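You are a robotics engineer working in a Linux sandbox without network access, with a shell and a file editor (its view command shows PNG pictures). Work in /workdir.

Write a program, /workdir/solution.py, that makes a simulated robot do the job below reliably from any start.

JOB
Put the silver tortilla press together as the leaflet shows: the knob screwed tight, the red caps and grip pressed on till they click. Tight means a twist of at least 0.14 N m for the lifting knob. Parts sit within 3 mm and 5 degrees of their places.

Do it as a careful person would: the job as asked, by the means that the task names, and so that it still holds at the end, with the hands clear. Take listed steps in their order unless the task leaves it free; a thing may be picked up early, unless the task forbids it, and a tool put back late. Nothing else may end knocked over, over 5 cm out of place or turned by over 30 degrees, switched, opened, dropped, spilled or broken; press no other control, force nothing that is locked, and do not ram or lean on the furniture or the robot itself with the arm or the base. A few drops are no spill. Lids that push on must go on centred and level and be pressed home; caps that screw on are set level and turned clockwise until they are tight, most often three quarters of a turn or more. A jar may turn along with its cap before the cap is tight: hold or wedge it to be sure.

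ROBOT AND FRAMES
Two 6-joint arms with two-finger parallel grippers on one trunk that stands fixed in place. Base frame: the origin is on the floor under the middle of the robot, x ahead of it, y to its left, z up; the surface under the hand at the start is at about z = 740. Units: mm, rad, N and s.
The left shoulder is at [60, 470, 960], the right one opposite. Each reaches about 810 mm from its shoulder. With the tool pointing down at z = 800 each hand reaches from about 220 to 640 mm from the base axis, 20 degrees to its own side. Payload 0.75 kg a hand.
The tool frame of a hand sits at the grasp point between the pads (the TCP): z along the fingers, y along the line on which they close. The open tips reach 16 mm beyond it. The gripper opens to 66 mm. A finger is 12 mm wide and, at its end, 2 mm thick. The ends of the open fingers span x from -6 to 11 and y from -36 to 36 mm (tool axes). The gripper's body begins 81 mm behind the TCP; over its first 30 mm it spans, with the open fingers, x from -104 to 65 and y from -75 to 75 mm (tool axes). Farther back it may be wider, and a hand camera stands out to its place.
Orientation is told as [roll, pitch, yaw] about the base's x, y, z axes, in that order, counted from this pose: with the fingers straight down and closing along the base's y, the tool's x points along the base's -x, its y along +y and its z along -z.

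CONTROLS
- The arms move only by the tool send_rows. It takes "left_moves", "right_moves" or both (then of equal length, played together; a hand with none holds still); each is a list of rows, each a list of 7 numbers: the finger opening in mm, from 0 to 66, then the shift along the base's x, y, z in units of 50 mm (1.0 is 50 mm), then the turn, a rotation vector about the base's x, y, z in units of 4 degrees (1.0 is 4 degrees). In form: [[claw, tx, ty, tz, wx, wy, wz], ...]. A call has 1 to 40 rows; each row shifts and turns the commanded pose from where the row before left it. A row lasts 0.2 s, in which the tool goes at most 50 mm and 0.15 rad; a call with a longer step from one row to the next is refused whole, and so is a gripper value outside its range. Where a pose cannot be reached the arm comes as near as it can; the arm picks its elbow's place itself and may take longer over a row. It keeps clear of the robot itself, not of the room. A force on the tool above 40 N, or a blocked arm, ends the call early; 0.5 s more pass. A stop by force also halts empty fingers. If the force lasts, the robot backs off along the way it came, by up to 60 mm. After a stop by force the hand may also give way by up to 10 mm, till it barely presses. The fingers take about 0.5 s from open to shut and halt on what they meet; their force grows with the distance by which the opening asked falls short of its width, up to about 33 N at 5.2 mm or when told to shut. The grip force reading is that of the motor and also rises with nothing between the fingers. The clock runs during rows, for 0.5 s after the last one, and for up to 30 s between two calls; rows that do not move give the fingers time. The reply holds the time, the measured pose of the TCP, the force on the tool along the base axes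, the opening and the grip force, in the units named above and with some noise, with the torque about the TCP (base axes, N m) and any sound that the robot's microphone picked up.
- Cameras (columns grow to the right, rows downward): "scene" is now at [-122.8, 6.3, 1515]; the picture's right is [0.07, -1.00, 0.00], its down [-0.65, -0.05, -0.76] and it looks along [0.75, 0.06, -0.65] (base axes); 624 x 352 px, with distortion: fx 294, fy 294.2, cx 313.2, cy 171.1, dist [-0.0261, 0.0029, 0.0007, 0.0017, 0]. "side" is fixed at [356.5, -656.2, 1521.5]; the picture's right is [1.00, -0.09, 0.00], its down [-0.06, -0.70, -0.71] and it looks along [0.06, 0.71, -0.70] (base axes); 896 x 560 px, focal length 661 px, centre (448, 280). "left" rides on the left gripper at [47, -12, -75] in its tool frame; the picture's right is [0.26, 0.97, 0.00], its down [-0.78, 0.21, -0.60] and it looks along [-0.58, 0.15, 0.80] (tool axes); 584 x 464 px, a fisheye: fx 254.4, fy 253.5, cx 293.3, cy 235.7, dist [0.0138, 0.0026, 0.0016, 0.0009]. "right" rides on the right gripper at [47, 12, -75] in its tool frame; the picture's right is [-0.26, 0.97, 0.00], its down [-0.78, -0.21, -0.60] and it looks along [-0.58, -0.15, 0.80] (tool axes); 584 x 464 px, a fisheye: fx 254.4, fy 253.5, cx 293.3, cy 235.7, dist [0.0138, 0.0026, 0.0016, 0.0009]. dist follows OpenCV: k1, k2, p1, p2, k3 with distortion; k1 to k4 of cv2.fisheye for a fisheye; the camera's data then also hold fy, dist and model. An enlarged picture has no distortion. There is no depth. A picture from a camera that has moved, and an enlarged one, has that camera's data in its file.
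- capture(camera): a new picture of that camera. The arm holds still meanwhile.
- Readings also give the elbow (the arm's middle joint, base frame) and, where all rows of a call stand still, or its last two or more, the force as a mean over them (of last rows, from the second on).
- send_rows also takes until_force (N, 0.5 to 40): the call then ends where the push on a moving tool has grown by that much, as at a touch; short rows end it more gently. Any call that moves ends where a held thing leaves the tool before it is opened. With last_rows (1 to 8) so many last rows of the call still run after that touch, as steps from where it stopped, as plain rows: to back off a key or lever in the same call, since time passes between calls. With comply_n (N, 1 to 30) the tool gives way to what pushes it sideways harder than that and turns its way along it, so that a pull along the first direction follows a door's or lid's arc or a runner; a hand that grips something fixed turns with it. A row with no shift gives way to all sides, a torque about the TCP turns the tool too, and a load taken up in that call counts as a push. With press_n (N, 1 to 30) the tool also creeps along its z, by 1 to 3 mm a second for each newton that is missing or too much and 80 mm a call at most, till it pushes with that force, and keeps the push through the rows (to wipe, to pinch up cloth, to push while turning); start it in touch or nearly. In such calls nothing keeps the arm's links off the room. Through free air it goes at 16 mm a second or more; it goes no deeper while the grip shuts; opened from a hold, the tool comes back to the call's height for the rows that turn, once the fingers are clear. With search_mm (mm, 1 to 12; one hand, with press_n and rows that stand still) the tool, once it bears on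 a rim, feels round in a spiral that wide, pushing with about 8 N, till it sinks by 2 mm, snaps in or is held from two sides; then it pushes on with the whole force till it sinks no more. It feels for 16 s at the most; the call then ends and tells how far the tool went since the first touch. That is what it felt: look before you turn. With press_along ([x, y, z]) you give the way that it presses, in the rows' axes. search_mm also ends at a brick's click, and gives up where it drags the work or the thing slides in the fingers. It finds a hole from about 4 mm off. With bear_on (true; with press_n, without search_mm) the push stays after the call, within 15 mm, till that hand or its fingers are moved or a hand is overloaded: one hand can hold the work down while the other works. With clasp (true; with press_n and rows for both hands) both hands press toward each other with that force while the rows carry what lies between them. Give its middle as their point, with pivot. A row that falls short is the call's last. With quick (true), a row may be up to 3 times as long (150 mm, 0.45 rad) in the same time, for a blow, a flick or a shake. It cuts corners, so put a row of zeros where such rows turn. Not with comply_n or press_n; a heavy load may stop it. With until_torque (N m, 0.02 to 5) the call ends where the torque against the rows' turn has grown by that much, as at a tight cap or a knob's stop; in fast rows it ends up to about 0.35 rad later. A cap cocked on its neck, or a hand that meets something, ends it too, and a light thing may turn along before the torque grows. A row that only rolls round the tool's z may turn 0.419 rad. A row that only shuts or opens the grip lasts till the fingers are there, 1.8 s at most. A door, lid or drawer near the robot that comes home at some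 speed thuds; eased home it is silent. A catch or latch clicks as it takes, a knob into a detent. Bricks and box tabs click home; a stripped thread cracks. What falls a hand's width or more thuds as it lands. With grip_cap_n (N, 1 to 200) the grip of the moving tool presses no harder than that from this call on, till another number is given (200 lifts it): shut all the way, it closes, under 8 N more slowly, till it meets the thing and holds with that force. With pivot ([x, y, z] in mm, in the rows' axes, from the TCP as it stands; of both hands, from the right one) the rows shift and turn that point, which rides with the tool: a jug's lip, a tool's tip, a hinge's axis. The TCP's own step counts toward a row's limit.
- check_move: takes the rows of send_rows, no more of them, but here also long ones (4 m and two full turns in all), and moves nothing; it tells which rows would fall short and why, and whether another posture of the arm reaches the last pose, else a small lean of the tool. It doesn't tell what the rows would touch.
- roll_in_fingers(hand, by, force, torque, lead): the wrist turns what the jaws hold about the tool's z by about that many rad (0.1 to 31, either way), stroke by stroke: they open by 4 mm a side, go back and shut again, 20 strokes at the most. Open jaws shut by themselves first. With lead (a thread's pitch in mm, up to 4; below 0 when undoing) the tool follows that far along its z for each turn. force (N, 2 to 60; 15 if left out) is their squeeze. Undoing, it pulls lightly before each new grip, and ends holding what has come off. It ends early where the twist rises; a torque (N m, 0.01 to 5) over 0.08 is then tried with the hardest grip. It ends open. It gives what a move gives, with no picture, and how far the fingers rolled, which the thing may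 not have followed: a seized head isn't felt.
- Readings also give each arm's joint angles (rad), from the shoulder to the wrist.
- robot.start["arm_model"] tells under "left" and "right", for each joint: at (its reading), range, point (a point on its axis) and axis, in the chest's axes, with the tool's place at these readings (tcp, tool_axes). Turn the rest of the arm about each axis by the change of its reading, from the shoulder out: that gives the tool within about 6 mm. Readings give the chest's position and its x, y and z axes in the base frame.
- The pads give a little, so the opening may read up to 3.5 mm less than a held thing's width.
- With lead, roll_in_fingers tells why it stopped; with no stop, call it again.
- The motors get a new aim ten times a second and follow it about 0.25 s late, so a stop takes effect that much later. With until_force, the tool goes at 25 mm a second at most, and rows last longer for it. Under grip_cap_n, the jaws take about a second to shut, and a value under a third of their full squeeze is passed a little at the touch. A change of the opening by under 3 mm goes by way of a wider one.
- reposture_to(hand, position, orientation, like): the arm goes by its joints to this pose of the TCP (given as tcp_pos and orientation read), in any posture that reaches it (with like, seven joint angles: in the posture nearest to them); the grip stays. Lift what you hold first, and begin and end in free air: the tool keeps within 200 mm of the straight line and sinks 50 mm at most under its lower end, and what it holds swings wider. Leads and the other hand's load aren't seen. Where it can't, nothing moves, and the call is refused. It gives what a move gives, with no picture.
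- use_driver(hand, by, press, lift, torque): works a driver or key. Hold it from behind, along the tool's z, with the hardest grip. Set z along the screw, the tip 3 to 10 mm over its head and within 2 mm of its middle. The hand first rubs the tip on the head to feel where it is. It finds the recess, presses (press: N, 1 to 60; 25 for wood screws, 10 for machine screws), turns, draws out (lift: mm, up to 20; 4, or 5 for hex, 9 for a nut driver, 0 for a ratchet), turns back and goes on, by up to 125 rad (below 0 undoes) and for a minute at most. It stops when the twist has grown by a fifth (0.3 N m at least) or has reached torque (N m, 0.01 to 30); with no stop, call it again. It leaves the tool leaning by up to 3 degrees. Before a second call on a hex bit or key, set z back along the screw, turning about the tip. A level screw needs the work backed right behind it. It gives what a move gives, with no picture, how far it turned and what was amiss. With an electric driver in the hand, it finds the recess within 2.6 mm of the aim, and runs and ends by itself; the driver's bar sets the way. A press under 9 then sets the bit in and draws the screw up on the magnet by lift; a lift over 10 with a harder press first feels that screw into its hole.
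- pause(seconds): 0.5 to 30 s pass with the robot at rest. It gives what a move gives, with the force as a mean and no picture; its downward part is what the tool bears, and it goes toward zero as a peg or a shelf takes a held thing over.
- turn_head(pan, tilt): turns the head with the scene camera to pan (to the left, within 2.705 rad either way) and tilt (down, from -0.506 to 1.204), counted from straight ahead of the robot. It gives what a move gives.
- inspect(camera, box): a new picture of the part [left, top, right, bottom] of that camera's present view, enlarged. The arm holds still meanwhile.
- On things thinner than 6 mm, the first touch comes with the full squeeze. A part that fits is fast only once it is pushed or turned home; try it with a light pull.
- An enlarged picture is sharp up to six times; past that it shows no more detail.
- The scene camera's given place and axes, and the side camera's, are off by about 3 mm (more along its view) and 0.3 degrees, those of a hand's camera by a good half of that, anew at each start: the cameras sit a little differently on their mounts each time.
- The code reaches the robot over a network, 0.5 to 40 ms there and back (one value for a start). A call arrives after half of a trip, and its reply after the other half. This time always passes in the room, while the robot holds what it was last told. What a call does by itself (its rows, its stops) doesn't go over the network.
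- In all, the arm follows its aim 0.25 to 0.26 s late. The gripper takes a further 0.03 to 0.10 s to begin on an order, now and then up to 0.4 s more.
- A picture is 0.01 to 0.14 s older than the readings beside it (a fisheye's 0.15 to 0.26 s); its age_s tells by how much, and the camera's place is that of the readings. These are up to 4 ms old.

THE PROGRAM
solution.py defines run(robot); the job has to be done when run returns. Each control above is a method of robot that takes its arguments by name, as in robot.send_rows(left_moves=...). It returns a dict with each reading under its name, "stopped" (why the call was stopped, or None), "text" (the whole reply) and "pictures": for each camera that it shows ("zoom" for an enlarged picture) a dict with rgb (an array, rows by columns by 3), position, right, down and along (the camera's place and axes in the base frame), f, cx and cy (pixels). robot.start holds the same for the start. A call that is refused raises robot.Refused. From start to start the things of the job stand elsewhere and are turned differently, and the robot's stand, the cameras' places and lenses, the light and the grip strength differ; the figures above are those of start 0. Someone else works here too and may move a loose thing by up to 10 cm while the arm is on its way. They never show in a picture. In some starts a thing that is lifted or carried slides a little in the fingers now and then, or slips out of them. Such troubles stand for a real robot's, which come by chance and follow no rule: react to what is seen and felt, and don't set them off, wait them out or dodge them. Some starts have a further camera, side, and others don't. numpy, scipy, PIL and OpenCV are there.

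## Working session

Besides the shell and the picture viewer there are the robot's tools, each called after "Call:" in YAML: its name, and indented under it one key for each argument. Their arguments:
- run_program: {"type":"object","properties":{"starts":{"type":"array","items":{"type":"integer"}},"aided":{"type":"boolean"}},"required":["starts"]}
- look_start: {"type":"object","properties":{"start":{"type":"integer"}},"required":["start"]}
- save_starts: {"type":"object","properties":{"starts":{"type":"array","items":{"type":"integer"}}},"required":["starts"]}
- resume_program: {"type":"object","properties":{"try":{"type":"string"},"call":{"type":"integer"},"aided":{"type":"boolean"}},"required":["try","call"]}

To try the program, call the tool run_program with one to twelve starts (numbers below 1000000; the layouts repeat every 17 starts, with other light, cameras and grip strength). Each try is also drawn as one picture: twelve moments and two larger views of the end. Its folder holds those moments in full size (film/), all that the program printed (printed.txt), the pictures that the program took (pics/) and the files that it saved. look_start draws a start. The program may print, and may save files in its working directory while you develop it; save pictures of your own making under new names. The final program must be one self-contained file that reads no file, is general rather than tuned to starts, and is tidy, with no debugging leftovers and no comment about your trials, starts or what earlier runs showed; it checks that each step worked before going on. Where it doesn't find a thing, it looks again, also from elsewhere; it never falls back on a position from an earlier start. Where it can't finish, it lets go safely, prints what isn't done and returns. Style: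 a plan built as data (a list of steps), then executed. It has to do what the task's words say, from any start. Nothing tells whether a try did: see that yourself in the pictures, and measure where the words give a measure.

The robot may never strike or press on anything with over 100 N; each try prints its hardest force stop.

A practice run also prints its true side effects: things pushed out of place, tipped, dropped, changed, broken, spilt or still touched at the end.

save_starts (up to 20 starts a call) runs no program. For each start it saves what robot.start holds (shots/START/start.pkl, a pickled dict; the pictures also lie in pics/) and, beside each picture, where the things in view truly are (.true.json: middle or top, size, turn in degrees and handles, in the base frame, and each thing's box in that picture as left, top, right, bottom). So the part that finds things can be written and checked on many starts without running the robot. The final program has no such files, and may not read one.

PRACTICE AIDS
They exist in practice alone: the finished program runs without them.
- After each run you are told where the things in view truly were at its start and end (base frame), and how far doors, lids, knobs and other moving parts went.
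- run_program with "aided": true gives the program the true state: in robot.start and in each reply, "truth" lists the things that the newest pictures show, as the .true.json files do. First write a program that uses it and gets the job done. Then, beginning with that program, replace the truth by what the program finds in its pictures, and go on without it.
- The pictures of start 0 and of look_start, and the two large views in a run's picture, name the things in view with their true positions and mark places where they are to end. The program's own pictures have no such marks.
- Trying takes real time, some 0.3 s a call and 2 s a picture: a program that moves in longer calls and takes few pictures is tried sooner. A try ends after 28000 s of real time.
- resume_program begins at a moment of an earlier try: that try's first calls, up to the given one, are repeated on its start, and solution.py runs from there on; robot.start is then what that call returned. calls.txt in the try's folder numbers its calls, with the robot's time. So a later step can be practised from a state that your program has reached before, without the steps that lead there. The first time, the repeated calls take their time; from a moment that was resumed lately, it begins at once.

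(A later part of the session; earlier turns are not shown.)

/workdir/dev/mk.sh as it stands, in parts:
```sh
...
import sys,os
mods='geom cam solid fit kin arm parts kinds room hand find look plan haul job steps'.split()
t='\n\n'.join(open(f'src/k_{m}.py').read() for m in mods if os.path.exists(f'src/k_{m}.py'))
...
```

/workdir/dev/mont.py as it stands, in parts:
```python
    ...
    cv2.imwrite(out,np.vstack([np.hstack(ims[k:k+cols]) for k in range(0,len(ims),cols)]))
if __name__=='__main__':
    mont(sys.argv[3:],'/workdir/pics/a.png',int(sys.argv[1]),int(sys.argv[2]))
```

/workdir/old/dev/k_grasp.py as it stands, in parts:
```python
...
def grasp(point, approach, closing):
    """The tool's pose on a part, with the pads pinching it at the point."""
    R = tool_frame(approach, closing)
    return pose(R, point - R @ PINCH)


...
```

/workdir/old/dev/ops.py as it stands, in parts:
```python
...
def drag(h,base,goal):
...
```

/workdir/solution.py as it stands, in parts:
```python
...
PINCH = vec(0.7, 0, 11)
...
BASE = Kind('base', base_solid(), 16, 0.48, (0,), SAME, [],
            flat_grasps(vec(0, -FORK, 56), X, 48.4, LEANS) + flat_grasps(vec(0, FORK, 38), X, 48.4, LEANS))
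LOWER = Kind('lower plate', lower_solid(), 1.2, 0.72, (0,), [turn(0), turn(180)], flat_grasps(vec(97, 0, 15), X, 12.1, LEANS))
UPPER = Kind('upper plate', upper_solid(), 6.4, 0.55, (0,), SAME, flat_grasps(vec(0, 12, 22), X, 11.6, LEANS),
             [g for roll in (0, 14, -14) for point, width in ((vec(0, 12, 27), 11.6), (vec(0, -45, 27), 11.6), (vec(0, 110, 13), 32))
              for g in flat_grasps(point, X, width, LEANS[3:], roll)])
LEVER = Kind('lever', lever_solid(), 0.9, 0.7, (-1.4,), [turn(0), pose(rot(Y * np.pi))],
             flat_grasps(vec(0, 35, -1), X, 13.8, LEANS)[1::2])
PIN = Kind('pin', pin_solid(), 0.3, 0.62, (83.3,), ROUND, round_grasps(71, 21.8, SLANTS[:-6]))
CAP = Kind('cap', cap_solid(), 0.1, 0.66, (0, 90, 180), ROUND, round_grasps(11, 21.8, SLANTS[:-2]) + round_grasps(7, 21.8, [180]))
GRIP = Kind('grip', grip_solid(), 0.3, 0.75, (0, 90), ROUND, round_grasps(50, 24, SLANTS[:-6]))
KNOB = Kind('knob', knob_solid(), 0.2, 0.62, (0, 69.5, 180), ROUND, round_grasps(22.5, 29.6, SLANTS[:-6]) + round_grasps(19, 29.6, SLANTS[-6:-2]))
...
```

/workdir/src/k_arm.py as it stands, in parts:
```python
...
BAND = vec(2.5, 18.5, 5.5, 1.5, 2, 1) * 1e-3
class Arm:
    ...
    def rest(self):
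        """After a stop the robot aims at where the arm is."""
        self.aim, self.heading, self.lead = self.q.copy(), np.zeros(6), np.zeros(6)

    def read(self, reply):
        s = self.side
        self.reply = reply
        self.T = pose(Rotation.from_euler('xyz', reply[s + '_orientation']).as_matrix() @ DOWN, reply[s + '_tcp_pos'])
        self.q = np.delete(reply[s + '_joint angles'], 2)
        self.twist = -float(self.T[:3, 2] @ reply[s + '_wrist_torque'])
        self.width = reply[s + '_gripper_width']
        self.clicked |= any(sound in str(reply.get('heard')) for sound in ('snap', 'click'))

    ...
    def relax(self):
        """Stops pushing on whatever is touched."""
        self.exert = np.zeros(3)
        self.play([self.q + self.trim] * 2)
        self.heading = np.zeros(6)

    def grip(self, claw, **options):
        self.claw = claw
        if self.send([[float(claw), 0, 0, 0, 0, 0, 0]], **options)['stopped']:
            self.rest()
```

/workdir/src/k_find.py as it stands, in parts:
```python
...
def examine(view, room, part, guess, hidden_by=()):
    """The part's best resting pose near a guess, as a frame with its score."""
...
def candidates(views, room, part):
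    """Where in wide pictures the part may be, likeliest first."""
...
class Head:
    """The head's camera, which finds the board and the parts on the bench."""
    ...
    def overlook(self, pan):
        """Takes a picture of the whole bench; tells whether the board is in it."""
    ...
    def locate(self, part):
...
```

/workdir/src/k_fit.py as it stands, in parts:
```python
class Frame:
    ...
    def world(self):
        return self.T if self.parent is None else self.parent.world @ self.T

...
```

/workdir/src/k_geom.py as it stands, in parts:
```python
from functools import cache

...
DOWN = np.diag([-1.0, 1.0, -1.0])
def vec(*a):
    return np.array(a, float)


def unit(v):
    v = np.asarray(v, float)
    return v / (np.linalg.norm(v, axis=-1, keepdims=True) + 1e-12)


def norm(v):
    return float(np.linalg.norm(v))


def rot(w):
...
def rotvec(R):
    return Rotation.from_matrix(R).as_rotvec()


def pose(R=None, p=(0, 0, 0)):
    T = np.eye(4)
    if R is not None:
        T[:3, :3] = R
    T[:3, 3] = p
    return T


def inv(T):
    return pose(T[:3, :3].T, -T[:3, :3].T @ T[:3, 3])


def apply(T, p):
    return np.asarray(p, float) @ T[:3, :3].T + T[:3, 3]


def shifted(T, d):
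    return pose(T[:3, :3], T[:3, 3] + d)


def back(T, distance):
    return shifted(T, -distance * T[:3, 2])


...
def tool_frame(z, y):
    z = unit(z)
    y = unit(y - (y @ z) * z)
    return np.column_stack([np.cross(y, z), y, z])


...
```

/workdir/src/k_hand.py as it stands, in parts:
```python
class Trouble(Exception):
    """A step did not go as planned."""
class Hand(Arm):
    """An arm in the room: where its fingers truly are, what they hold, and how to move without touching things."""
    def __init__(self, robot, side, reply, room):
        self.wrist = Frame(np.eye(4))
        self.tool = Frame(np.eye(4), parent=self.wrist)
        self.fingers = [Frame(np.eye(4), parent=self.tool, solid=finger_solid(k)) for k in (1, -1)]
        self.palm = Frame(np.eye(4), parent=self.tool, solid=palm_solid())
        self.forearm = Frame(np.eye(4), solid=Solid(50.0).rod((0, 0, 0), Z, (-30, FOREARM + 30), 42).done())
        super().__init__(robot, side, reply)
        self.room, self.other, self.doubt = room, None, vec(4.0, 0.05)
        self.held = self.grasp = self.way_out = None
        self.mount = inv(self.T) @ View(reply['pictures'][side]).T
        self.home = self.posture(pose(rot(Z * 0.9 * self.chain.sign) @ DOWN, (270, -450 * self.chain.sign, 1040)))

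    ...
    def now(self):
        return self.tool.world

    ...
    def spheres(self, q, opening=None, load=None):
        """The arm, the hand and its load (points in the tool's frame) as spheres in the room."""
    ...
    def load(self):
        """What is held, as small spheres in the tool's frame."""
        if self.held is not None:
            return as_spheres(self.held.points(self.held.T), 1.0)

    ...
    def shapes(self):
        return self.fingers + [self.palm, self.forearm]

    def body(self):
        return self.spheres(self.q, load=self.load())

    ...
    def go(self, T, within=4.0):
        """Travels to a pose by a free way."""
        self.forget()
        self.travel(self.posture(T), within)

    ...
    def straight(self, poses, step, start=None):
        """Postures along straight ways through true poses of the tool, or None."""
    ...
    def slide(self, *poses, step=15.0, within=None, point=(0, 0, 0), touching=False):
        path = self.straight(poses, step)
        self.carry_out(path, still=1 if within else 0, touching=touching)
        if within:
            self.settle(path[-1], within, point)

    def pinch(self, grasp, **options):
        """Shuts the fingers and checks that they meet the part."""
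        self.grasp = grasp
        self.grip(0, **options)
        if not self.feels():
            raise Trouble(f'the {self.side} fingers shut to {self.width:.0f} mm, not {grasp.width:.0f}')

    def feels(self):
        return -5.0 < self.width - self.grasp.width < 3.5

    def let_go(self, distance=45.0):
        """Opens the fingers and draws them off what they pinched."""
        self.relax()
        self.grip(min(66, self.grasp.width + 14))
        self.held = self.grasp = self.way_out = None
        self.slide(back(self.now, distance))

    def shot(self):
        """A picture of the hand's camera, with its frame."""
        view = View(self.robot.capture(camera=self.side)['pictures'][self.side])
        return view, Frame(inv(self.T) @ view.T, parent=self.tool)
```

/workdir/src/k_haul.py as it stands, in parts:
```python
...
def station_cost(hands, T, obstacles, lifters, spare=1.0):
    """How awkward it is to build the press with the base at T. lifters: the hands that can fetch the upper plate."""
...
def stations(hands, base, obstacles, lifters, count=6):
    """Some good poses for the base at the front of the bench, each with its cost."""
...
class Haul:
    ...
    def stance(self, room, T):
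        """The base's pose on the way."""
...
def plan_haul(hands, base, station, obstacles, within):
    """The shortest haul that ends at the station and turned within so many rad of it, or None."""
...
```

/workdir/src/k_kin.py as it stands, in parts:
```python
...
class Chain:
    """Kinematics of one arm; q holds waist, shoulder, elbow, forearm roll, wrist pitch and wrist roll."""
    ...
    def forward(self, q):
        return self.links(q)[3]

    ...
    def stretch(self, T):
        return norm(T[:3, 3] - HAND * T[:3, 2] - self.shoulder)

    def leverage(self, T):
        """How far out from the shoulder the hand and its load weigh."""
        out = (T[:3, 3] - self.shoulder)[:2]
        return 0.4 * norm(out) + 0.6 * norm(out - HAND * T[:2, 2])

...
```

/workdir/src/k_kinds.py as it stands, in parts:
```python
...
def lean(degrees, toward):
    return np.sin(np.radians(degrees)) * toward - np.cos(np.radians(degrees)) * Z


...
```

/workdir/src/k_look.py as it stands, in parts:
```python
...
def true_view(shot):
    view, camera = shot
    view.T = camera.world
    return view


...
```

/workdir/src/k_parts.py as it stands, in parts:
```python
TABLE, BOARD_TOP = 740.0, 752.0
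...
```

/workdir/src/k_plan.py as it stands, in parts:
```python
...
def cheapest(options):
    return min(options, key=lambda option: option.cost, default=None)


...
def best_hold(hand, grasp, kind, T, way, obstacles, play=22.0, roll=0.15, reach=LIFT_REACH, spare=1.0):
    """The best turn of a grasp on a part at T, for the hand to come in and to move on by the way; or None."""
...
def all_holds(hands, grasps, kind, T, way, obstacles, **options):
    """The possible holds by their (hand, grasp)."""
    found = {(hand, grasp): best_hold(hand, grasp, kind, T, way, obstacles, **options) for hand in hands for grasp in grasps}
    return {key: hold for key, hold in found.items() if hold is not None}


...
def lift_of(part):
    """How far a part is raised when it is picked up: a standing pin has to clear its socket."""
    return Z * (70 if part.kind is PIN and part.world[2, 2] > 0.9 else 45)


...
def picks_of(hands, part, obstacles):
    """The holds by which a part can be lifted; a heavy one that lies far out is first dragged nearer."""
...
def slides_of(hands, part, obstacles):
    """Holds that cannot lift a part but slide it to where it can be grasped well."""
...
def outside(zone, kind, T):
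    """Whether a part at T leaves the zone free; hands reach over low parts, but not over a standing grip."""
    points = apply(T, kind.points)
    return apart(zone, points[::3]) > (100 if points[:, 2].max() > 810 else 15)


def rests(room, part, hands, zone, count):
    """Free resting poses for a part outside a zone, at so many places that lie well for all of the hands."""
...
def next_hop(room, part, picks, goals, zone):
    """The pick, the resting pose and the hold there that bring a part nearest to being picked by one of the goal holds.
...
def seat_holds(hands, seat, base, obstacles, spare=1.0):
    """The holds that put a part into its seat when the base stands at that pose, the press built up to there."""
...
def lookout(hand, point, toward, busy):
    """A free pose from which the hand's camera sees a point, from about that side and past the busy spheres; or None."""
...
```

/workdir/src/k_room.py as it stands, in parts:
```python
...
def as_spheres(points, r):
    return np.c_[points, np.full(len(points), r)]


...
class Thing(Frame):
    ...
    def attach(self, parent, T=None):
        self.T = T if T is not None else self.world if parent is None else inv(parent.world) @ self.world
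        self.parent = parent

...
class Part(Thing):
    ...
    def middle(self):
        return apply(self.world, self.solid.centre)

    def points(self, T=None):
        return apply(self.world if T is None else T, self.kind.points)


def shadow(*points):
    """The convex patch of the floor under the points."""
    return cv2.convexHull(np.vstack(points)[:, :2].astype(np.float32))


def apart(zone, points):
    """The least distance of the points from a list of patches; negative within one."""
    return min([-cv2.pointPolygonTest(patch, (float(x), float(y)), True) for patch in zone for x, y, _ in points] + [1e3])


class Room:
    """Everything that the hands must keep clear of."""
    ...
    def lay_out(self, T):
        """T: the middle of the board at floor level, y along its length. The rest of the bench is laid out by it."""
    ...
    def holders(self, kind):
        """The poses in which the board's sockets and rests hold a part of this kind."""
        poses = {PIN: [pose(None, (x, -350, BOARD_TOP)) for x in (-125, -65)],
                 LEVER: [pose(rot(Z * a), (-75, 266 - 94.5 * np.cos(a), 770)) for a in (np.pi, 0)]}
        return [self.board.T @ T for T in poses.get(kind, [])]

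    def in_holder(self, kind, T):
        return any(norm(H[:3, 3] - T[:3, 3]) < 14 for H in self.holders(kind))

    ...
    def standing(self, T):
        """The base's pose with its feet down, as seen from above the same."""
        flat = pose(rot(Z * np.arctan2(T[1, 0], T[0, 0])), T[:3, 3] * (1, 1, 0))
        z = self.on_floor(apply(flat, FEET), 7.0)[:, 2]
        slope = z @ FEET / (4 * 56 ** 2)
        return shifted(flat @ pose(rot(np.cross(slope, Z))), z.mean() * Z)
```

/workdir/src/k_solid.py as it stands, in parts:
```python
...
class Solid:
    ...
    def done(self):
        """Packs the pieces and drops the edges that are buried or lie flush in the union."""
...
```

```bash
cd /workdir; cat > src/k_job.py <<'E'
def take(hand, part, hold):
    """Goes to a part, looking twice on the way, and pinches it."""
    hand.claw = hold.opening
    hand.go(back(part.world @ hold.T, 50))
    check_stance(hand, part, look([hand], [part], LOST)[0])
    hand.way_out = -45 * hand.now[:3, 2]
    hand.slide(back(part.world @ hold.T, 22), within=1.5)
    look([hand], [part])
    hand.slide(part.world @ hold.T, step=10.0, within=1.0)
    hand.pinch(hold.grasp)


def own(hand, part, hold):
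    """From now on the pinched part goes with the hand."""
    part.attach(hand.tool, inv(hold.grasp.T))
    hand.held, part.seat = part, None


def draw(hand, poses, force):
    """Slides the held part through poses of its own, leading with the force that this takes."""
    tools = [T @ inv(hand.held.T) for T in poses]
    hand.exert = hand.exert * Z + force * unit((tools[-1] - hand.now)[:3, 3] * (1, 1, 0))
    hand.slide(*tools, step=12.0, touching=True)


def release(hand, T):
    """Leaves the held part loose, where it rests at about T."""
    part = hand.held
    part.attach(None, T)
    hand.let_go()
    look([hand], [part], LOST)


def pick(hand, part, hold):
    lift = lift_of(part)
    hand.other.go_home()
    take(hand, part, hold)
    own(hand, part, hold)
    if hold.drag is not None:
        draw(hand, [hold.drag @ hold.turn], 0.4 * part.kind.weight)
    hand.exert, hand.way_out = part.kind.weight * Z, None
    hand.slide(shifted(hand.now, lift), step=10.0, within=4.0)
    look([hand], [part])


def put(hand, T):
    """Sets the held part down at T."""
    def tool(height):
        return shifted(T, height * Z) @ inv(hand.held.T)

    hand.go(tool(45))
    look([hand], [hand.held])
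    hand.slide(tool(10), step=12.0, within=2.0)
    hand.slide(tool(-8), step=4.0, touching=True)
    release(hand, T)


class Job:
    """The hands, the parts, and the moving of parts about the bench."""

    def __init__(self, robot):
        self.robot, self.room = robot, Room()
        self.hands = [Hand(robot, side, robot.start, self.room) for side in ('left', 'right')]
        self.hands[0].other, self.hands[1].other = self.hands[::-1]
        self.head = Head(robot, self.room)
        self.room.parts = [Part(kind) for kind in (BASE, UPPER, LOWER, LEVER, PIN, PIN, GRIP, KNOB, CAP, CAP)]
        self.base, self.upper = self.room.parts[:2]
        self.base.seat, self.station = BASE_SEAT, None

    def seated(self, seat):
        return next((part for part in self.room.parts if part.seat is seat), None)

    def loose(self):
        return [part for part in self.room.parts if part.seat is None and part.parent is None]

    def obstacles(self, *without):
        return self.room.obstacles(*without, *(hand.tool for hand in self.hands))

    def fixtures(self):
        """The obstacles that cannot be moved aside."""
        return self.obstacles(self.base, *(p for p in self.loose() if not self.room.in_holder(p.kind, p.T)))

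    def zone(self):
        """The patch of the bench that is kept free for building."""
        return [shadow(apply(self.base.T if self.station is None else self.station, WORKSPACE))]

    def go_home(self):
        for hand in sorted(self.hands, key=lambda h: -h.now[2, 3]):
            hand.go_home()

    def survey(self):
        """Finds the base and all loose parts; what the head misses from three bearings, the hands look for."""
        self.go_home()
        missing, seen = [self.base] + self.loose(), False
        for pan in (0.15, -0.2, 0.5):
            if missing and self.head.overlook(pan):
                seen = True
                for part in missing:
                    self.head.locate(part)
                missing = [part for part in missing if not part.found]
        if not seen:
            raise Trouble('the parts board is not in sight')
        for hand, x, y in [(h, x, -h.chain.sign * y) for h in self.hands for y in (80, 330) for x in (330, 520)]:
            if missing:
                missing = self.search(hand, vec(x, y, TABLE), missing)
        self.go_home()
        if missing:
            raise Trouble(f'the {missing[0].name} is nowhere to be seen')

    def search(self, hand, spot, parts):
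        """Looks for parts with a hand's camera from high above a spot; gives those that it does not see."""
        out = unit((spot - hand.chain.shoulder) * (1, 1, 0))
        R = tool_frame(lean(25, out), np.cross(out, Z))
        hand.other.go_home()
        hand.go(pose(R, spot - 220 * R[:, 2]))
        hand.read(self.robot.pause(seconds=0.5))
        view = true_view(hand.shot())
        for part in parts:
            for T in candidates([view], self.room, part)[:4]:
                best = examine(view, self.room, part, T, hand.shapes())
                if best.score > 0.8 * part.kind.score and not part.found:
                    part.T, part.found = best.T, True
        return [part for part in parts if not part.found]

    def goals(self, seat):
        """The holds that can put a part into its seat."""
        base = self.base.T if self.station is None else self.station
        for spare in (1.0, 0.4):
            found = seat_holds(self.hands, seat, base, self.fixtures(), spare)
            if found:
                return found
        raise Trouble(f'no hand can put the {seat.kind.name} in its place')

    def small(self, but):
        return [p for p in self.loose() if p.kind.round and p not in but and not self.room.in_holder(p.kind, p.T)]

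    def picks(self, part, zone, busy=()):
        """The holds that lift a part, once the small parts in its way are moved aside and it is slid within reach."""
        for _ in range(5):
            found = picks_of(self.hands, part, self.obstacles())
            if found:
                return found
            small = self.small([part, *busy])
            bare = self.obstacles(*small)
            hold = cheapest((picks_of(self.hands, part, bare) or slides_of(self.hands, part, self.obstacles())
                             or slides_of(self.hands, part, bare)).values())
            if hold is None:
                break
            low = hold.spheres[hold.spheres[:, 2] - hold.spheres[:, 3] < 780, :3]
            lane = [shadow(low, part.points(), part.points(hold.drag))]
            blockers = [p for p in small if apart(lane, p.points()) < 12]
            if blockers:
                self.park(blockers[0], zone + lane, [part, *busy])
            elif hold.grasp in part.kind.hauls:
                hold.hand.other.go_home()
                take(hold.hand, part, hold)
                own(hold.hand, part, hold)
                draw(hold.hand, [hold.drag], 0.4 * part.kind.weight)
                release(hold.hand, pose(part.world[:3, :3], (*part.world[:2, 3], hold.drag[2, 3])))
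        raise Trouble(f'no hand can pick up the {part.name}')

    def hop(self, part, picks, goals, zone):
        plan = next_hop(self.room, part, picks, goals, zone)
        if plan is None:
            return False
        hold, T, there = plan
        pick(hold.hand, part, hold)
        put(hold.hand, T @ there.turn)
        return True

    def next_seat(self, kind):
        return next(seat for seat in SEATS if seat.kind is kind and self.seated(seat) is None)

    def park(self, part, zone, busy=()):
        """Moves a part out of a zone, if possible to where it can be picked up for its seat without more ado."""
        goals = self.goals(self.next_seat(part.kind)) if self.station is not None or self.seated(LOWER_SEAT) else {}
        for _ in range(5):
            if outside(zone, part.kind, part.T) and part is not self.upper:
                return
            picks = self.picks(part, zone, busy)
            if outside(zone, part.kind, part.T) and any(key in goals and picks[key].drag is None for key in picks):
                return
            if not self.hop(part, picks, goals, zone) and (part is self.upper or not self.hop(part, picks, {}, zone)):
                break
        raise Trouble(f'there is no place to set the {part.name} aside')

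    def clear(self, zone):
        """Moves all parts out of a zone, but for those that stand in their holders."""
        for part in sorted(self.loose(), key=lambda p: (p.kind.weight, p.middle[0])):
            if not self.room.in_holder(part.kind, part.T) and not outside(zone, part.kind, part.T):
                self.park(part, zone)

    def fetch(self, seat):
        """Picks up a part for a seat, by way of other hands and grasps if need be; gives the hold for the seat."""
        self.clear(self.zone())
        goals = self.goals(seat)
        shoulder = cheapest(goals.values()).hand.chain.shoulder
        part = min((p for p in self.loose() if p.kind is seat.kind),
                   key=lambda p: norm(p.middle - shoulder) + 300 * (p.kind is CAP) * (1 - p.T[2, 2]))
        for _ in range(5):
            picks = self.picks(part, self.zone())
            key = min((k for k in picks if k in goals), key=lambda k: picks[k].cost + goals[k].cost, default=None)
            if key is not None:
                pick(key[0], part, picks[key])
                return goals[key]
            if not self.hop(part, picks, goals, self.zone()):
                break
        raise Trouble(f'the {part.name} cannot be grasped the way that its place needs')

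    def put_away(self, hand):
        """Sets a held part down on a free spot, or else where it is."""
        part, key = hand.held, (hand, hand.grasp)
        obstacles = self.obstacles()
        for zone in (self.zone(), []):
            for T in rests(self.room, part, [hand], zone, 6):
                hold = best_hold(*key, part.kind, T, 45 * Z, obstacles, reach=LAY_REACH)
                if hold is not None:
                    return put(hand, T @ hold.turn)
        raise Trouble(f'there is no place to put the {part.name} down')

    def free_hand(self, hand):
        """Gets a hand out of whatever it was doing."""
        part = hand.held
        if part is not None and (part is self.base or not hand.feels() or part.seat is not None):
            part.attach(None if part.seat in (None, BASE_SEAT) else self.seated(part.seat.on))
            part.seen_close, hand.held = False, None
        if hand.held is None and hand.grasp is not None:
            hand.let_go()
        elif hand.way_out is not None:
            way_out, hand.way_out = hand.way_out, None
            hand.slide(shifted(hand.now, way_out), step=6.0, touching=True)

    def recover(self):
        """After trouble, leaves the hands empty and clear."""
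        for hand in sorted(self.hands, key=lambda h: h.held is not None):
            hand.exert = hand.exert * Z
            with suppress(Trouble):
                self.free_hand(hand)
        for hand in sorted(self.hands, key=lambda h: h.held is not None):
            for _ in range(3):
                with suppress(Trouble):
                    if hand.held is not None:
                        self.free_hand(hand)
                    if hand.held is not None:
                        self.put_away(hand)
                    hand.go_home()
E
cat > src/k_steps.py <<'E'
PECKS = [(0, 0), (0, 0), (1.7, 0), (-1.7, 0), (0, 1.7), (0, -1.7), (2.2, 2.2), (-2.2, -2.2), (2.2, -2.2), (-2.2, 2.2)]
SOFT_GRIP, FIRM_GRIP, FULL_GRIP, TIGHT = 15, 23, 200, 0.24


def misfit(part):
    """How far a seated part's middle is from its place (mm) and how far it is turned (degrees)."""
    off = inv(part.seat.T) @ part.T
    turned = np.arccos(min(off[2, 2], 1.0)) if part.kind.round else norm(rotvec(off[:3, :3]))
    return norm(apply(off, part.solid.centre) - part.solid.centre), np.degrees(turned)


class Fitting:
    """A held part on its way into its seat. Places are those of its tip, in the seat's axes."""

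    def __init__(self, job, seat, hold):
        self.job, self.seat, self.hold, self.hand = job, seat, hold, hold.hand
        self.part, self.on, self.eyes = hold.hand.held, job.seated(seat.on), [hold.hand]

    @property
    def frame(self):
        return self.on.world @ self.seat.T @ pose(None, self.seat.tip)

    def tool(self, place, roll=0.0):
        tip = pose(None, self.seat.tip)
        return self.frame @ pose(rot(Y * np.radians(-roll)), place) @ inv(tip) @ self.hold.turn @ inv(self.part.T)

    def error(self, point=None):
        """Where the tip, or another point of the part, is from where it belongs."""
        point = self.seat.tip if point is None else point
        return apply(inv(self.on.world @ self.seat.T) @ self.part.world @ inv(self.hold.turn), point) - point

    def look(self, span=NEAR):
        look(self.eyes, [self.part, self.job.base], span)

    def steer(self, place, roll=0.0, within=0.8):
        self.hand.slide(self.tool(place, roll), step=6.0, within=within, point=apply(self.part.T, self.seat.tip))
        self.note()

    def push(self, place, roll=0.0):
        self.hand.slide(self.tool(place, roll), step=2.5, touching=True)
        self.note()

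    def note(self):
        self.hand.way_out = (self.seat.mouth + 15 - self.error()[2]) * self.frame[:3, 2]

    def come_in(self):
        """Brings the part before its seat, and the other hand to back the work or to watch it."""
        seat, other, helper, base = self.seat, self.hand.other, self.hold.helper, self.job.base
        self.hand.go(self.tool(seat.hover * Z))
        if helper is not None:
            take(other, self.on, helper)
        else:
            sweep = [as_spheres(self.part.points(self.tool(d * Z) @ self.part.T), 1.0) for d in (0, seat.hover)]
            side = unit((other.chain.shoulder - base.middle) * (0, 0.6, 0))
            T = lookout(other, apply(base.world, seat.spot), base.world[:3, :3] @ seat.view + 0.6 * side,
                        np.vstack([self.hold.spheres] + sweep * (seat is not LOWER_SEAT)))
            if T is None or seat is KNOB_SEAT:
                return self.look(LOST)
            other.go(T, 10.0)
        self.eyes.append(other)
        self.look(LOST)

    def enter_fork(self):
        """A knuckle fits its fork too closely to drop in: it goes in rolled, feels for one ear and is set straight."""
        roll = 7.0 if self.part.kind is LEVER else 5.0
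        first = min((1, -1), key=lambda k: self.hand.chain.stretch(self.tool(30 * Z, k * roll)))
        for k, aside in ((first, 0), (first, 2), (-first, 0)):
            self.steer(((4 + aside) * k, 0, 35), k * roll, 1.5)
            self.look()
            self.steer(((4 + aside) * k, 0, 29), k * roll)
            for x, z, share in ((4 + aside, 20.5, 1), (-6, 16.5, 1), (-4, 12, 0.7)):
                self.push((x * k, 0, z), k * roll * share)
            self.look()
            if self.error()[2] < 19.5:
                return self.push(6 * Z)
            self.push(35 * Z)
        raise Trouble(f'the {self.part.name} does not go between the ears')

    def set_down(self, height):
        """Floats the part just over its seat, corrects, and lowers it."""
        for _ in range(3):
            self.look()
            self.hand.slide(self.tool(height * Z), step=5.0, within=0.7, point=PINCH)
            self.push(-4 * Z)
            self.look()
            if max(norm(self.error(p)) for p in (self.seat.tip, self.part.solid.centre)) < 1.8:
                break
            self.push(height * Z)
        self.push(-4 * Z)

    def insert(self, depth):
        """Slides the part in along its axis to within that depth of home; where it sticks, it is tried a little aside."""
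        self.steer((self.seat.mouth + 6) * Z, within=1.2)
        self.look()
        for aside in PECKS:
            self.steer((*aside, min(self.error()[2] + 4, self.seat.mouth + 3)), within=0.7)
            before = np.inf
            while before - self.error()[2] > 3 and self.error()[2] > depth - 2:
                before = self.error()[2]
                self.push((*aside, max(before - 10, depth - 7)))
            self.look()
            if self.error()[2] < depth:
                return
        raise Trouble(f'the {self.part.name} does not slide home')

    def squeeze(self, force):
        """The two hands push the part and the work together, or pull them apart."""
        hands, axis = (self.hand, self.hand.other), self.frame[:3, 2]
        hands[0].exert, hands[1].exert = -force * axis, force * axis
        rows = [hand.rows([hand.aim] * 2) for hand in hands]
        rows = [r + r[-1:] * (max(map(len, rows)) - len(r)) for r in rows]
        reply = self.job.robot.send_rows(**{hand.side + '_moves': r for hand, r in zip(hands, rows)})
        for hand in hands:
            hand.read(reply)
            if reply['stopped']:
                hand.rest()
        return not reply['stopped']

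    def click(self):
        """Presses harder and harder till the part clicks; without a click, a light pull has to show that it is fast."""
        for force in range(3, 31, 3):
            if self.hand.clicked or not self.squeeze(force):
                break
        if not self.hand.clicked:
            self.squeeze(-7)
        self.squeeze(0)
        self.look()
        if self.error()[2] > (3.5 if self.hand.clicked else 2.0):
            raise Trouble(f'the {self.part.name} does not click')

    def leave(self):
        """Lets the part go in its seat and looks at it."""
        self.part.attach(self.on, inv(self.on.world) @ self.part.world @ inv(self.hold.turn))
        self.part.seat = self.seat
        for hand in self.eyes:
            if hand.grasp is not None:
                hand.let_go()
        look(self.eyes, [self.job.base], FAR)


def bring(job, seat):
    fitting = Fitting(job, seat, job.fetch(seat))
    fitting.hand.clicked = False
    fitting.come_in()
    return fitting


def bring_near(job, seat):
    """Clears the front of the bench and draws the base there, where both hands reach all round it."""
    base, hands = job.base, job.hands
    for _ in range(5):
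        bare = job.obstacles(*job.small([]))
        lifters = {hand for hand, _ in picks_of(hands, job.upper, bare) or slides_of(hands, job.upper, bare)}
        job.station = None
        if station_cost(hands, base.T, job.fixtures(), lifters, 0.8) < 24:
            job.station = base.T
            job.clear(job.zone())
            job.park(job.upper, job.zone())
            job.station = None
            return
        places = stations(hands, base, job.fixtures(), lifters)
        for within in (0.05, 0.3, np.pi):
            plans = [(cost + haul.cost, haul, T) for cost, T in places if (haul := plan_haul(hands, base, T, job.fixtures(), within))]
            if plans:
                break
        else:
            break
        _, haul, job.station = min(plans, key=lambda plan: plan[0])
        drift, hand = job.room.drift, haul.hold.hand
        zone = job.zone() + [shadow(base.points(a), base.points(b)) for a, b in zip(haul.poses[::3], haul.poses[3::3])]
        zone += [shadow(haul.hold.spheres[haul.hold.spheres[:, 2] < 850])]
        for part in job.small([]):
            job.park(part, zone)
        job.park(job.upper, zone)
        job.clear(zone)
        hand.other.go_home()
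        take(hand, base, haul.hold)
        own(hand, base, haul.hold)
        base.seat, hand.exert = seat, (5.5 if haul.raised else 2.0) * Z
        if haul.raised:
            hand.slide(haul.stance(job.room, base.world) @ haul.hold.T, step=4.0, within=3.0)
        for leg in haul.legs:
            draw(hand, [haul.stance(job.room, shifted(T, job.room.drift - drift)) for T in leg], 7.0)
        hand.exert = hand.exert * (1, 1, 0)
        hand.slide(job.room.standing(shifted(haul.poses[-1], job.room.drift - drift)) @ haul.hold.T, step=4.0, touching=True)
        base.attach(None, job.room.standing(base.world))
        hand.let_go()
        job.survey()
    raise Trouble('the base cannot be brought to where both hands reach it')


def lay(job, seat):
    """Lays a plate or the lever in its place."""
    if job.seated(seat) is None:
        fitting = bring(job, seat)
        if seat is LOWER_SEAT:
            fitting.steer(12 * Z, within=1.5)
        else:
            fitting.enter_fork()
        fitting.set_down(7.0 if seat is LOWER_SEAT else 3.5)
        fitting.leave()
    centre(job, seat, 2.5)


def centre(job, seat, within=1.5):
    """Shifts a seated plate or lever within its play till it lies in the middle of its place."""
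    part = job.seated(seat)
    for _ in range(3):
        shift, turned = misfit(part)
        if shift < within and turned < 3:
            return
        obstacles = job.obstacles()
        grasps = part.kind.hauls if part.kind is LEVER else part.kind.grasps
        hold = cheapest(all_holds(job.hands, grasps, part.kind, part.world, 8 * Z, obstacles, 15.0, 0.3, LAY_REACH + 15, 0.4).values())
        if hold is None:
            break
        hand = hold.hand
        hand.other.go_home()
        take(hand, part, hold)
        own(hand, part, hold)
        part.seat, hand.exert = seat, part.kind.weight * Z
        fitting = Fitting(job, seat, hold)
        fitting.set_down(7.0 if seat is LOWER_SEAT else 2.0)
        fitting.leave()
    if misfit(part)[0] > 2.7 or misfit(part)[1] > 4:
        raise Trouble(f'the {part.name} does not lie true')


def slip_in(job, seat):
    """Slides a pin through its hinge, or the knob onto its stud."""
    if job.seated(seat) is None:
        fitting = bring(job, seat)
        fitting.insert(2.5 if seat.kind is PIN else 8.0)
        fitting.leave()


def press_on(job, seat):
    """Presses a cap or the grip on till it clicks, while the other hand holds the pin or the lever against it."""
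    if job.seated(seat) is None:
        fitting = bring(job, seat)
        fitting.insert(8.0 if seat.kind is CAP else 20.0)
        fitting.click()
        fitting.leave()


def twist_home(hand):
    """Turns on in small steps with a firm grip; tells whether the twist rose to the tight one."""
    hand.grip(0, grip_cap_n=FIRM_GRIP)
    twists = [0.0]
    for _ in range(30):
        angle = hand.chain.sign * hand.aim[5] + 0.02
        if angle > 3.0:
            break
        hand.roll(angle, 0.02)
        twists.append(hand.twist)
        if np.mean(twists[-2:]) > TIGHT:
            return True
    return False


def screw_tight(job, seat):
    """Turns the knob stroke by stroke, the wrist's axis on the knob's, till it is tight."""
    knob = job.seated(seat)
    hold = cheapest(job.goals(seat).values())
    hand = hold.hand
    hand.other.go_home()
    hand.claw = 46.0
    hand.go(back(knob.world @ hold.T, 18))
    seen = []
    for angle in (0.54, -2.6):
        hand.roll(angle, 0.3)
        look([hand], [job.base], FAR)
        seen.append(hand.T @ inv(hand.now) @ knob.world)
    axis, hand.tool.T = unit(seen[0][:3, 2] + seen[1][:3, 2]), np.eye(4)
    point = np.mean([apply(T @ hold.T, PINCH[2] * Z) for T in seen], 0)
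    hand.slide(pose(tool_frame(-axis, hand.T[:3, 1]), point + (PINCH[2] + 1) * axis), step=5.0, within=0.6, point=PINCH)
    try:
        for _ in range(16):
            hand.pinch(hold.grasp, grip_cap_n=SOFT_GRIP)
            hand.exert = -2 * axis
            if not hand.roll(2.5, 0.14, until_torque=0.12) and twist_home(hand):
                break
            hand.exert = 0 * axis
            hand.grip(44)
            hand.roll(-2.6, 0.3)
        else:
            raise Trouble('the knob does not get tight')
    finally:
        hand.relax()
        hand.grip(44, grip_cap_n=FULL_GRIP)
    hand.let_go()
    look([hand], [job.base], FAR)
    if misfit(knob)[0] > 3.0:
        raise Trouble('the knob has not gone down on its stud')


def check(job, seat):
    """Looks the finished press over."""
    job.go_home()
    hand = min(job.hands, key=lambda h: norm(h.chain.shoulder - job.base.middle))
    T = lookout(hand, job.base.middle, Z, hand.other.body())
    if T is not None:
        hand.go(back(T, 30), 10.0)
        look([hand], [job.base], LOST)
    for seat in (UPPER_SEAT, LEVER_SEAT):
        centre(job, seat)


PLAN = [
    ('set the base where both hands reach it', bring_near, BASE_SEAT),
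    ('lay the lower plate on the base', lay, LOWER_SEAT),
    ('lay the upper plate between the low ears', lay, UPPER_SEAT),
    ('push a pin through the hinge', slip_in, HINGE_PIN),
    ('press a cap on the hinge pin', press_on, HINGE_CAP),
    ('set the knob on its stud', slip_in, KNOB_SEAT),
    ('screw the knob tight', screw_tight, KNOB_SEAT),
    ('centre the upper plate', centre, UPPER_SEAT),
    ('lay the lever between the tall ears', lay, LEVER_SEAT),
    ('push a pin through the lever', slip_in, PIVOT_PIN),
    ('press a cap on the lever pin', press_on, PIVOT_CAP),
    ('press the grip on the lever', press_on, GRIP_SEAT),
    ('look the press over', check, BASE_SEAT),
]


def carry_through(job, step, seat, fresh):
    """Does a step, after trouble again from a new survey; gives the last trouble if it cannot be done."""
    for attempt in range(5):
        try:
            if attempt or fresh:
                job.survey()
            return step(job, seat)
        except (Trouble, job.robot.Refused) as trouble:
            reason = str(trouble)
            job.recover()
    return reason


def run(robot):
    job = Job(robot)
    for i, (name, step, seat) in enumerate(PLAN):
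        reason = carry_through(job, step, seat, fresh=i == 0)
        if reason is not None:
            print(f'Could not {name}: {reason}.')
            print('Not done: ' + '; '.join(name for name, _, _ in PLAN[i:]) + '.')
            return
    job.recover()
    print('The tortilla press is put together.')
E
sed -i 's/^from functools import cache/from contextlib import suppress\nfrom functools import cache/' src/k_geom.py
cat > dev/fake.py <<'E'
"""Kinematic dry run: python3 dev/fake.py N..."""
import sys,pickle,time,os,traceback
os.environ['OMP_NUM_THREADS']='1'
for m in 'geom cam solid fit kin arm parts kinds room hand find look plan haul job steps'.split():
    exec(compile(open(f'/workdir/src/k_{m}.py').read(),f'/workdir/src/k_{m}.py','exec'))
np.set_printoptions(precision=0,suppress=True,linewidth=200)
def where(T):
    tilt=np.degrees(np.arccos(np.clip(T[2,2],-1,1))); a=T[:3,2] if 45<tilt<135 else T[:3,0]
    return f'({T[0,3]:.0f},{T[1,3]:.0f},{np.degrees(np.arctan2(a[1],a[0])):.0f}'+(f' t{tilt:.0f})' if tilt>15 else ')')
class Robot:
    class Refused(Exception): pass
    def __init__(s,n):
        s.lay=pickle.load(open(f'/workdir/dev/lay/{n}.pkl','rb')); st=pickle.load(open(f'/workdir/shots/{n}/start.pkl','rb'))
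        s.q={k:np.delete(st[k+'_joint angles'],2) for k in('left','right')}; s.ch={k:Chain(k) for k in s.q}; s.w={k:66. for k in s.q}
        s.T={k:s.ch[k].forward(s.q[k]) for k in s.q}; s.clock=0; s.turned=0; s.looks=0
        s.start=dict(s.reply(),pictures=st['pictures'])
        for k in s.q: s.start[k+'_tcp_pos'],s.start[k+'_orientation']=st[k+'_tcp_pos'],st[k+'_orientation']
    def reply(s,stopped=None,heard=None,tw=0):
        r=dict(stopped=stopped,text='',heard=heard)
        for k in s.q:
            T=s.T[k]; r.update({k+'_tcp_pos':T[:3,3].copy(),k+'_orientation':Rotation.from_matrix(T[:3,:3]@DOWN).as_euler('xyz'),k+'_joint angles':np.insert(s.q[k],2,0),k+'_wrist_torque':-tw*T[:3,2],k+'_gripper_width':s.w[k]})
        return r
    def pause(s,seconds): s.clock+=seconds; return s.reply()
    def send_rows(s,left_moves=None,right_moves=None,until_torque=None,**o):
        heard=None
        for k,rows,h in zip(('left','right'),(left_moves,right_moves),JOB.hands):
            if rows is None: continue
            assert len(rows)<=40
            s.clock+=.2*len(rows)+.5
            s.q[k]=h.aim.copy(); s.T[k]=s.ch[k].forward(s.q[k]); s.w[k]=rows[-1][0] or h.grasp.width
            if norm(h.exert)>14: heard='snap'
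        if until_torque: s.turned+=1
        return s.reply('torque' if until_torque and s.turned>7 else None,heard,0.3*(s.turned>7))
BAND*=0
def look(hands,parts,span=NEAR): hands[0].robot.looks+=len(hands); hands[0].robot.clock+=.5; return [None]
def check_stance(*a): pass
def survey(job):
    job.go_home()
    if not job.base.found:
        job.room.lay_out(job.robot.lay[0])
        for p,(n,T) in zip(job.room.parts,job.robot.lay[1]): p.T,p.found=T,True
Job.survey=survey
_init=Job.__init__
def init(s,r):
    global JOB; JOB=s; _init(s,r)
Job.__init__=init
OUT=[]
def say(t): OUT.append(t)
_pick,_put,_own,_leave,_ct,_rec,_draw,_rel=pick,put,own,Fitting.leave,carry_through,Job.recover,draw,release
def own(h,p,hold): say(f'\n   {h.side[0].upper()} {p.name[:5]}{where(p.world)} s{hold.grasp.slant} c{hold.cost:.1f}'); _own(h,p,hold)
def draw(h,poses,f): _draw(h,poses,f); say(f' drag{where(h.held.world)}'+'^'*bool(h.exert[2]>5))
def put(h,T): say(f' ->{where(T)}'); _put(h,T)
def leave(s): say(f' =>c{s.hold.cost:.1f}'+(f' rho{s.hand.chain.leverage(s.hand.now):.0f}' if s.part.kind is UPPER else '')+' w'*(len(s.eyes)>1)); _leave(s)
Fitting.leave=leave
def rec(s):
    if sys.exc_info()[1]:
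        say('\n !!! '+str(sys.exc_info()[1])+' @ '+' '.join(f'{f.name}:{f.lineno}' for f in traceback.extract_tb(sys.exc_info()[2])[1:]))
        raise SystemExit
    _rec(s)
Job.recover=rec
if __name__=='__main__':
  for n in map(int,sys.argv[1:]):
    r=Robot(n); t0=time.time(); del OUT[:]
    try: run(r)
    except SystemExit: pass
    except Exception: say(traceback.format_exc())
    print(f'== {n}: cpu {time.time()-t0:.0f} sim {r.clock:.0f} looks {r.looks}',''.join(OUT),flush=True)
E
timeout 550 python3 dev/fake.py 0
```

```text
== 0: cpu 1 sim 5 looks 0 Traceback (most recent call last):
  File "/workdir/dev/fake.py", line 64, in <module>
    try: run(r)
         ~~~^^^
  File "/workdir/src/k_steps.py", line 342, in run
    reason = carry_through(job, step, seat, fresh=i == 0)
  File "/workdir/src/k_steps.py", line 332, in carry_through
    return step(job, seat)
  File "/workdir/src/k_steps.py", line 161, in bring_near
    places = stations(hands, base, job.fixtures(), lifters)
  File "/workdir/src/k_haul.py", line 30, in stations
    found += [(cost, T)] * (cost < np.inf)
             ~~~~~~~~~~~~^~~~~~~~~~~~~~~~~
TypeError: can't multiply sequence by non-int of type 'numpy.bool'
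```

```bash
cd /workdir; python3 - <<'E'
f='src/k_haul.py'; s=open(f).read()
s=s.replace("        found += [(cost, T)] * (cost < np.inf)\n","        if cost < np.inf:\n            found.append((cost, T))\n"); open(f,'w').write(s)
E
cat > dev/subs.py <<'E'
def sub(f,a,b):
    f=f if '/' in f else f'/workdir/src/k_{f}.py'
    s=open(f).read(); assert s.count(a)==1,(f,s.count(a),a); open(f,'w').write(s.replace(a,b))
def cut(f,a,b,new):
    """replaces from a up to (not including) b; b None = end of file"""
    f=f if '/' in f else f'/workdir/src/k_{f}.py'
    s=open(f).read(); i=s.index(a); j=len(s) if b is None else s.index(b,i+1); open(f,'w').write(s[:i]+new+s[j:])
E
timeout 550 python3 dev/fake.py 0
```

```text
== 0: cpu 21 sim 137 looks 36 
   R cap(358,-180,-12) s0 c0.3 ->(355,-194,45)
   R cap(460,-157,6) s0 c0.3 ->(295,-194,45)
   R upper(570,-108,-90) s40 c2.1 drag(485,-137,-90) ->(285,-336,150)
   L base(560,135,-74) s50 c11.2 drag(453,115,-35) drag(364,-17,-90)
   L lower(671,467,65) s15 c0.5 =>c0.6 wTraceback (most recent call last):
  File "/workdir/dev/fake.py", line 64, in <module>
    try: run(r)
         ~~~^^^
  File "/workdir/src/k_steps.py", line 342, in run
    reason = carry_through(job, step, seat, fresh=i == 0)
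  File "/workdir/src/k_steps.py", line 332, in carry_through
    return step(job, seat)
  File "/workdir/src/k_steps.py", line 202, in lay
    centre(job, seat, 2.5)
    ~~~~~~^^^^^^^^^^^^^^^^
  File "/workdir/src/k_steps.py", line 214, in centre
    hold = cheapest(all_holds(job.hands, grasps, part.kind, part.world, 8 * Z, obstacles, 15.0, 0.3, LAY_REACH + 15, 0.4).values())
                    ~~~~~~~~~^^^^^^^^^^^^^^^^^^^^^^^^^^^^^^^^^^^^^^^^^^^^^^^^^^^^^^^^^^^^^^^^^^^^^^^^^^^^^^^^^^^^^^^^^^^^
TypeError: all_holds() takes 6 positional arguments but 10 were given
```

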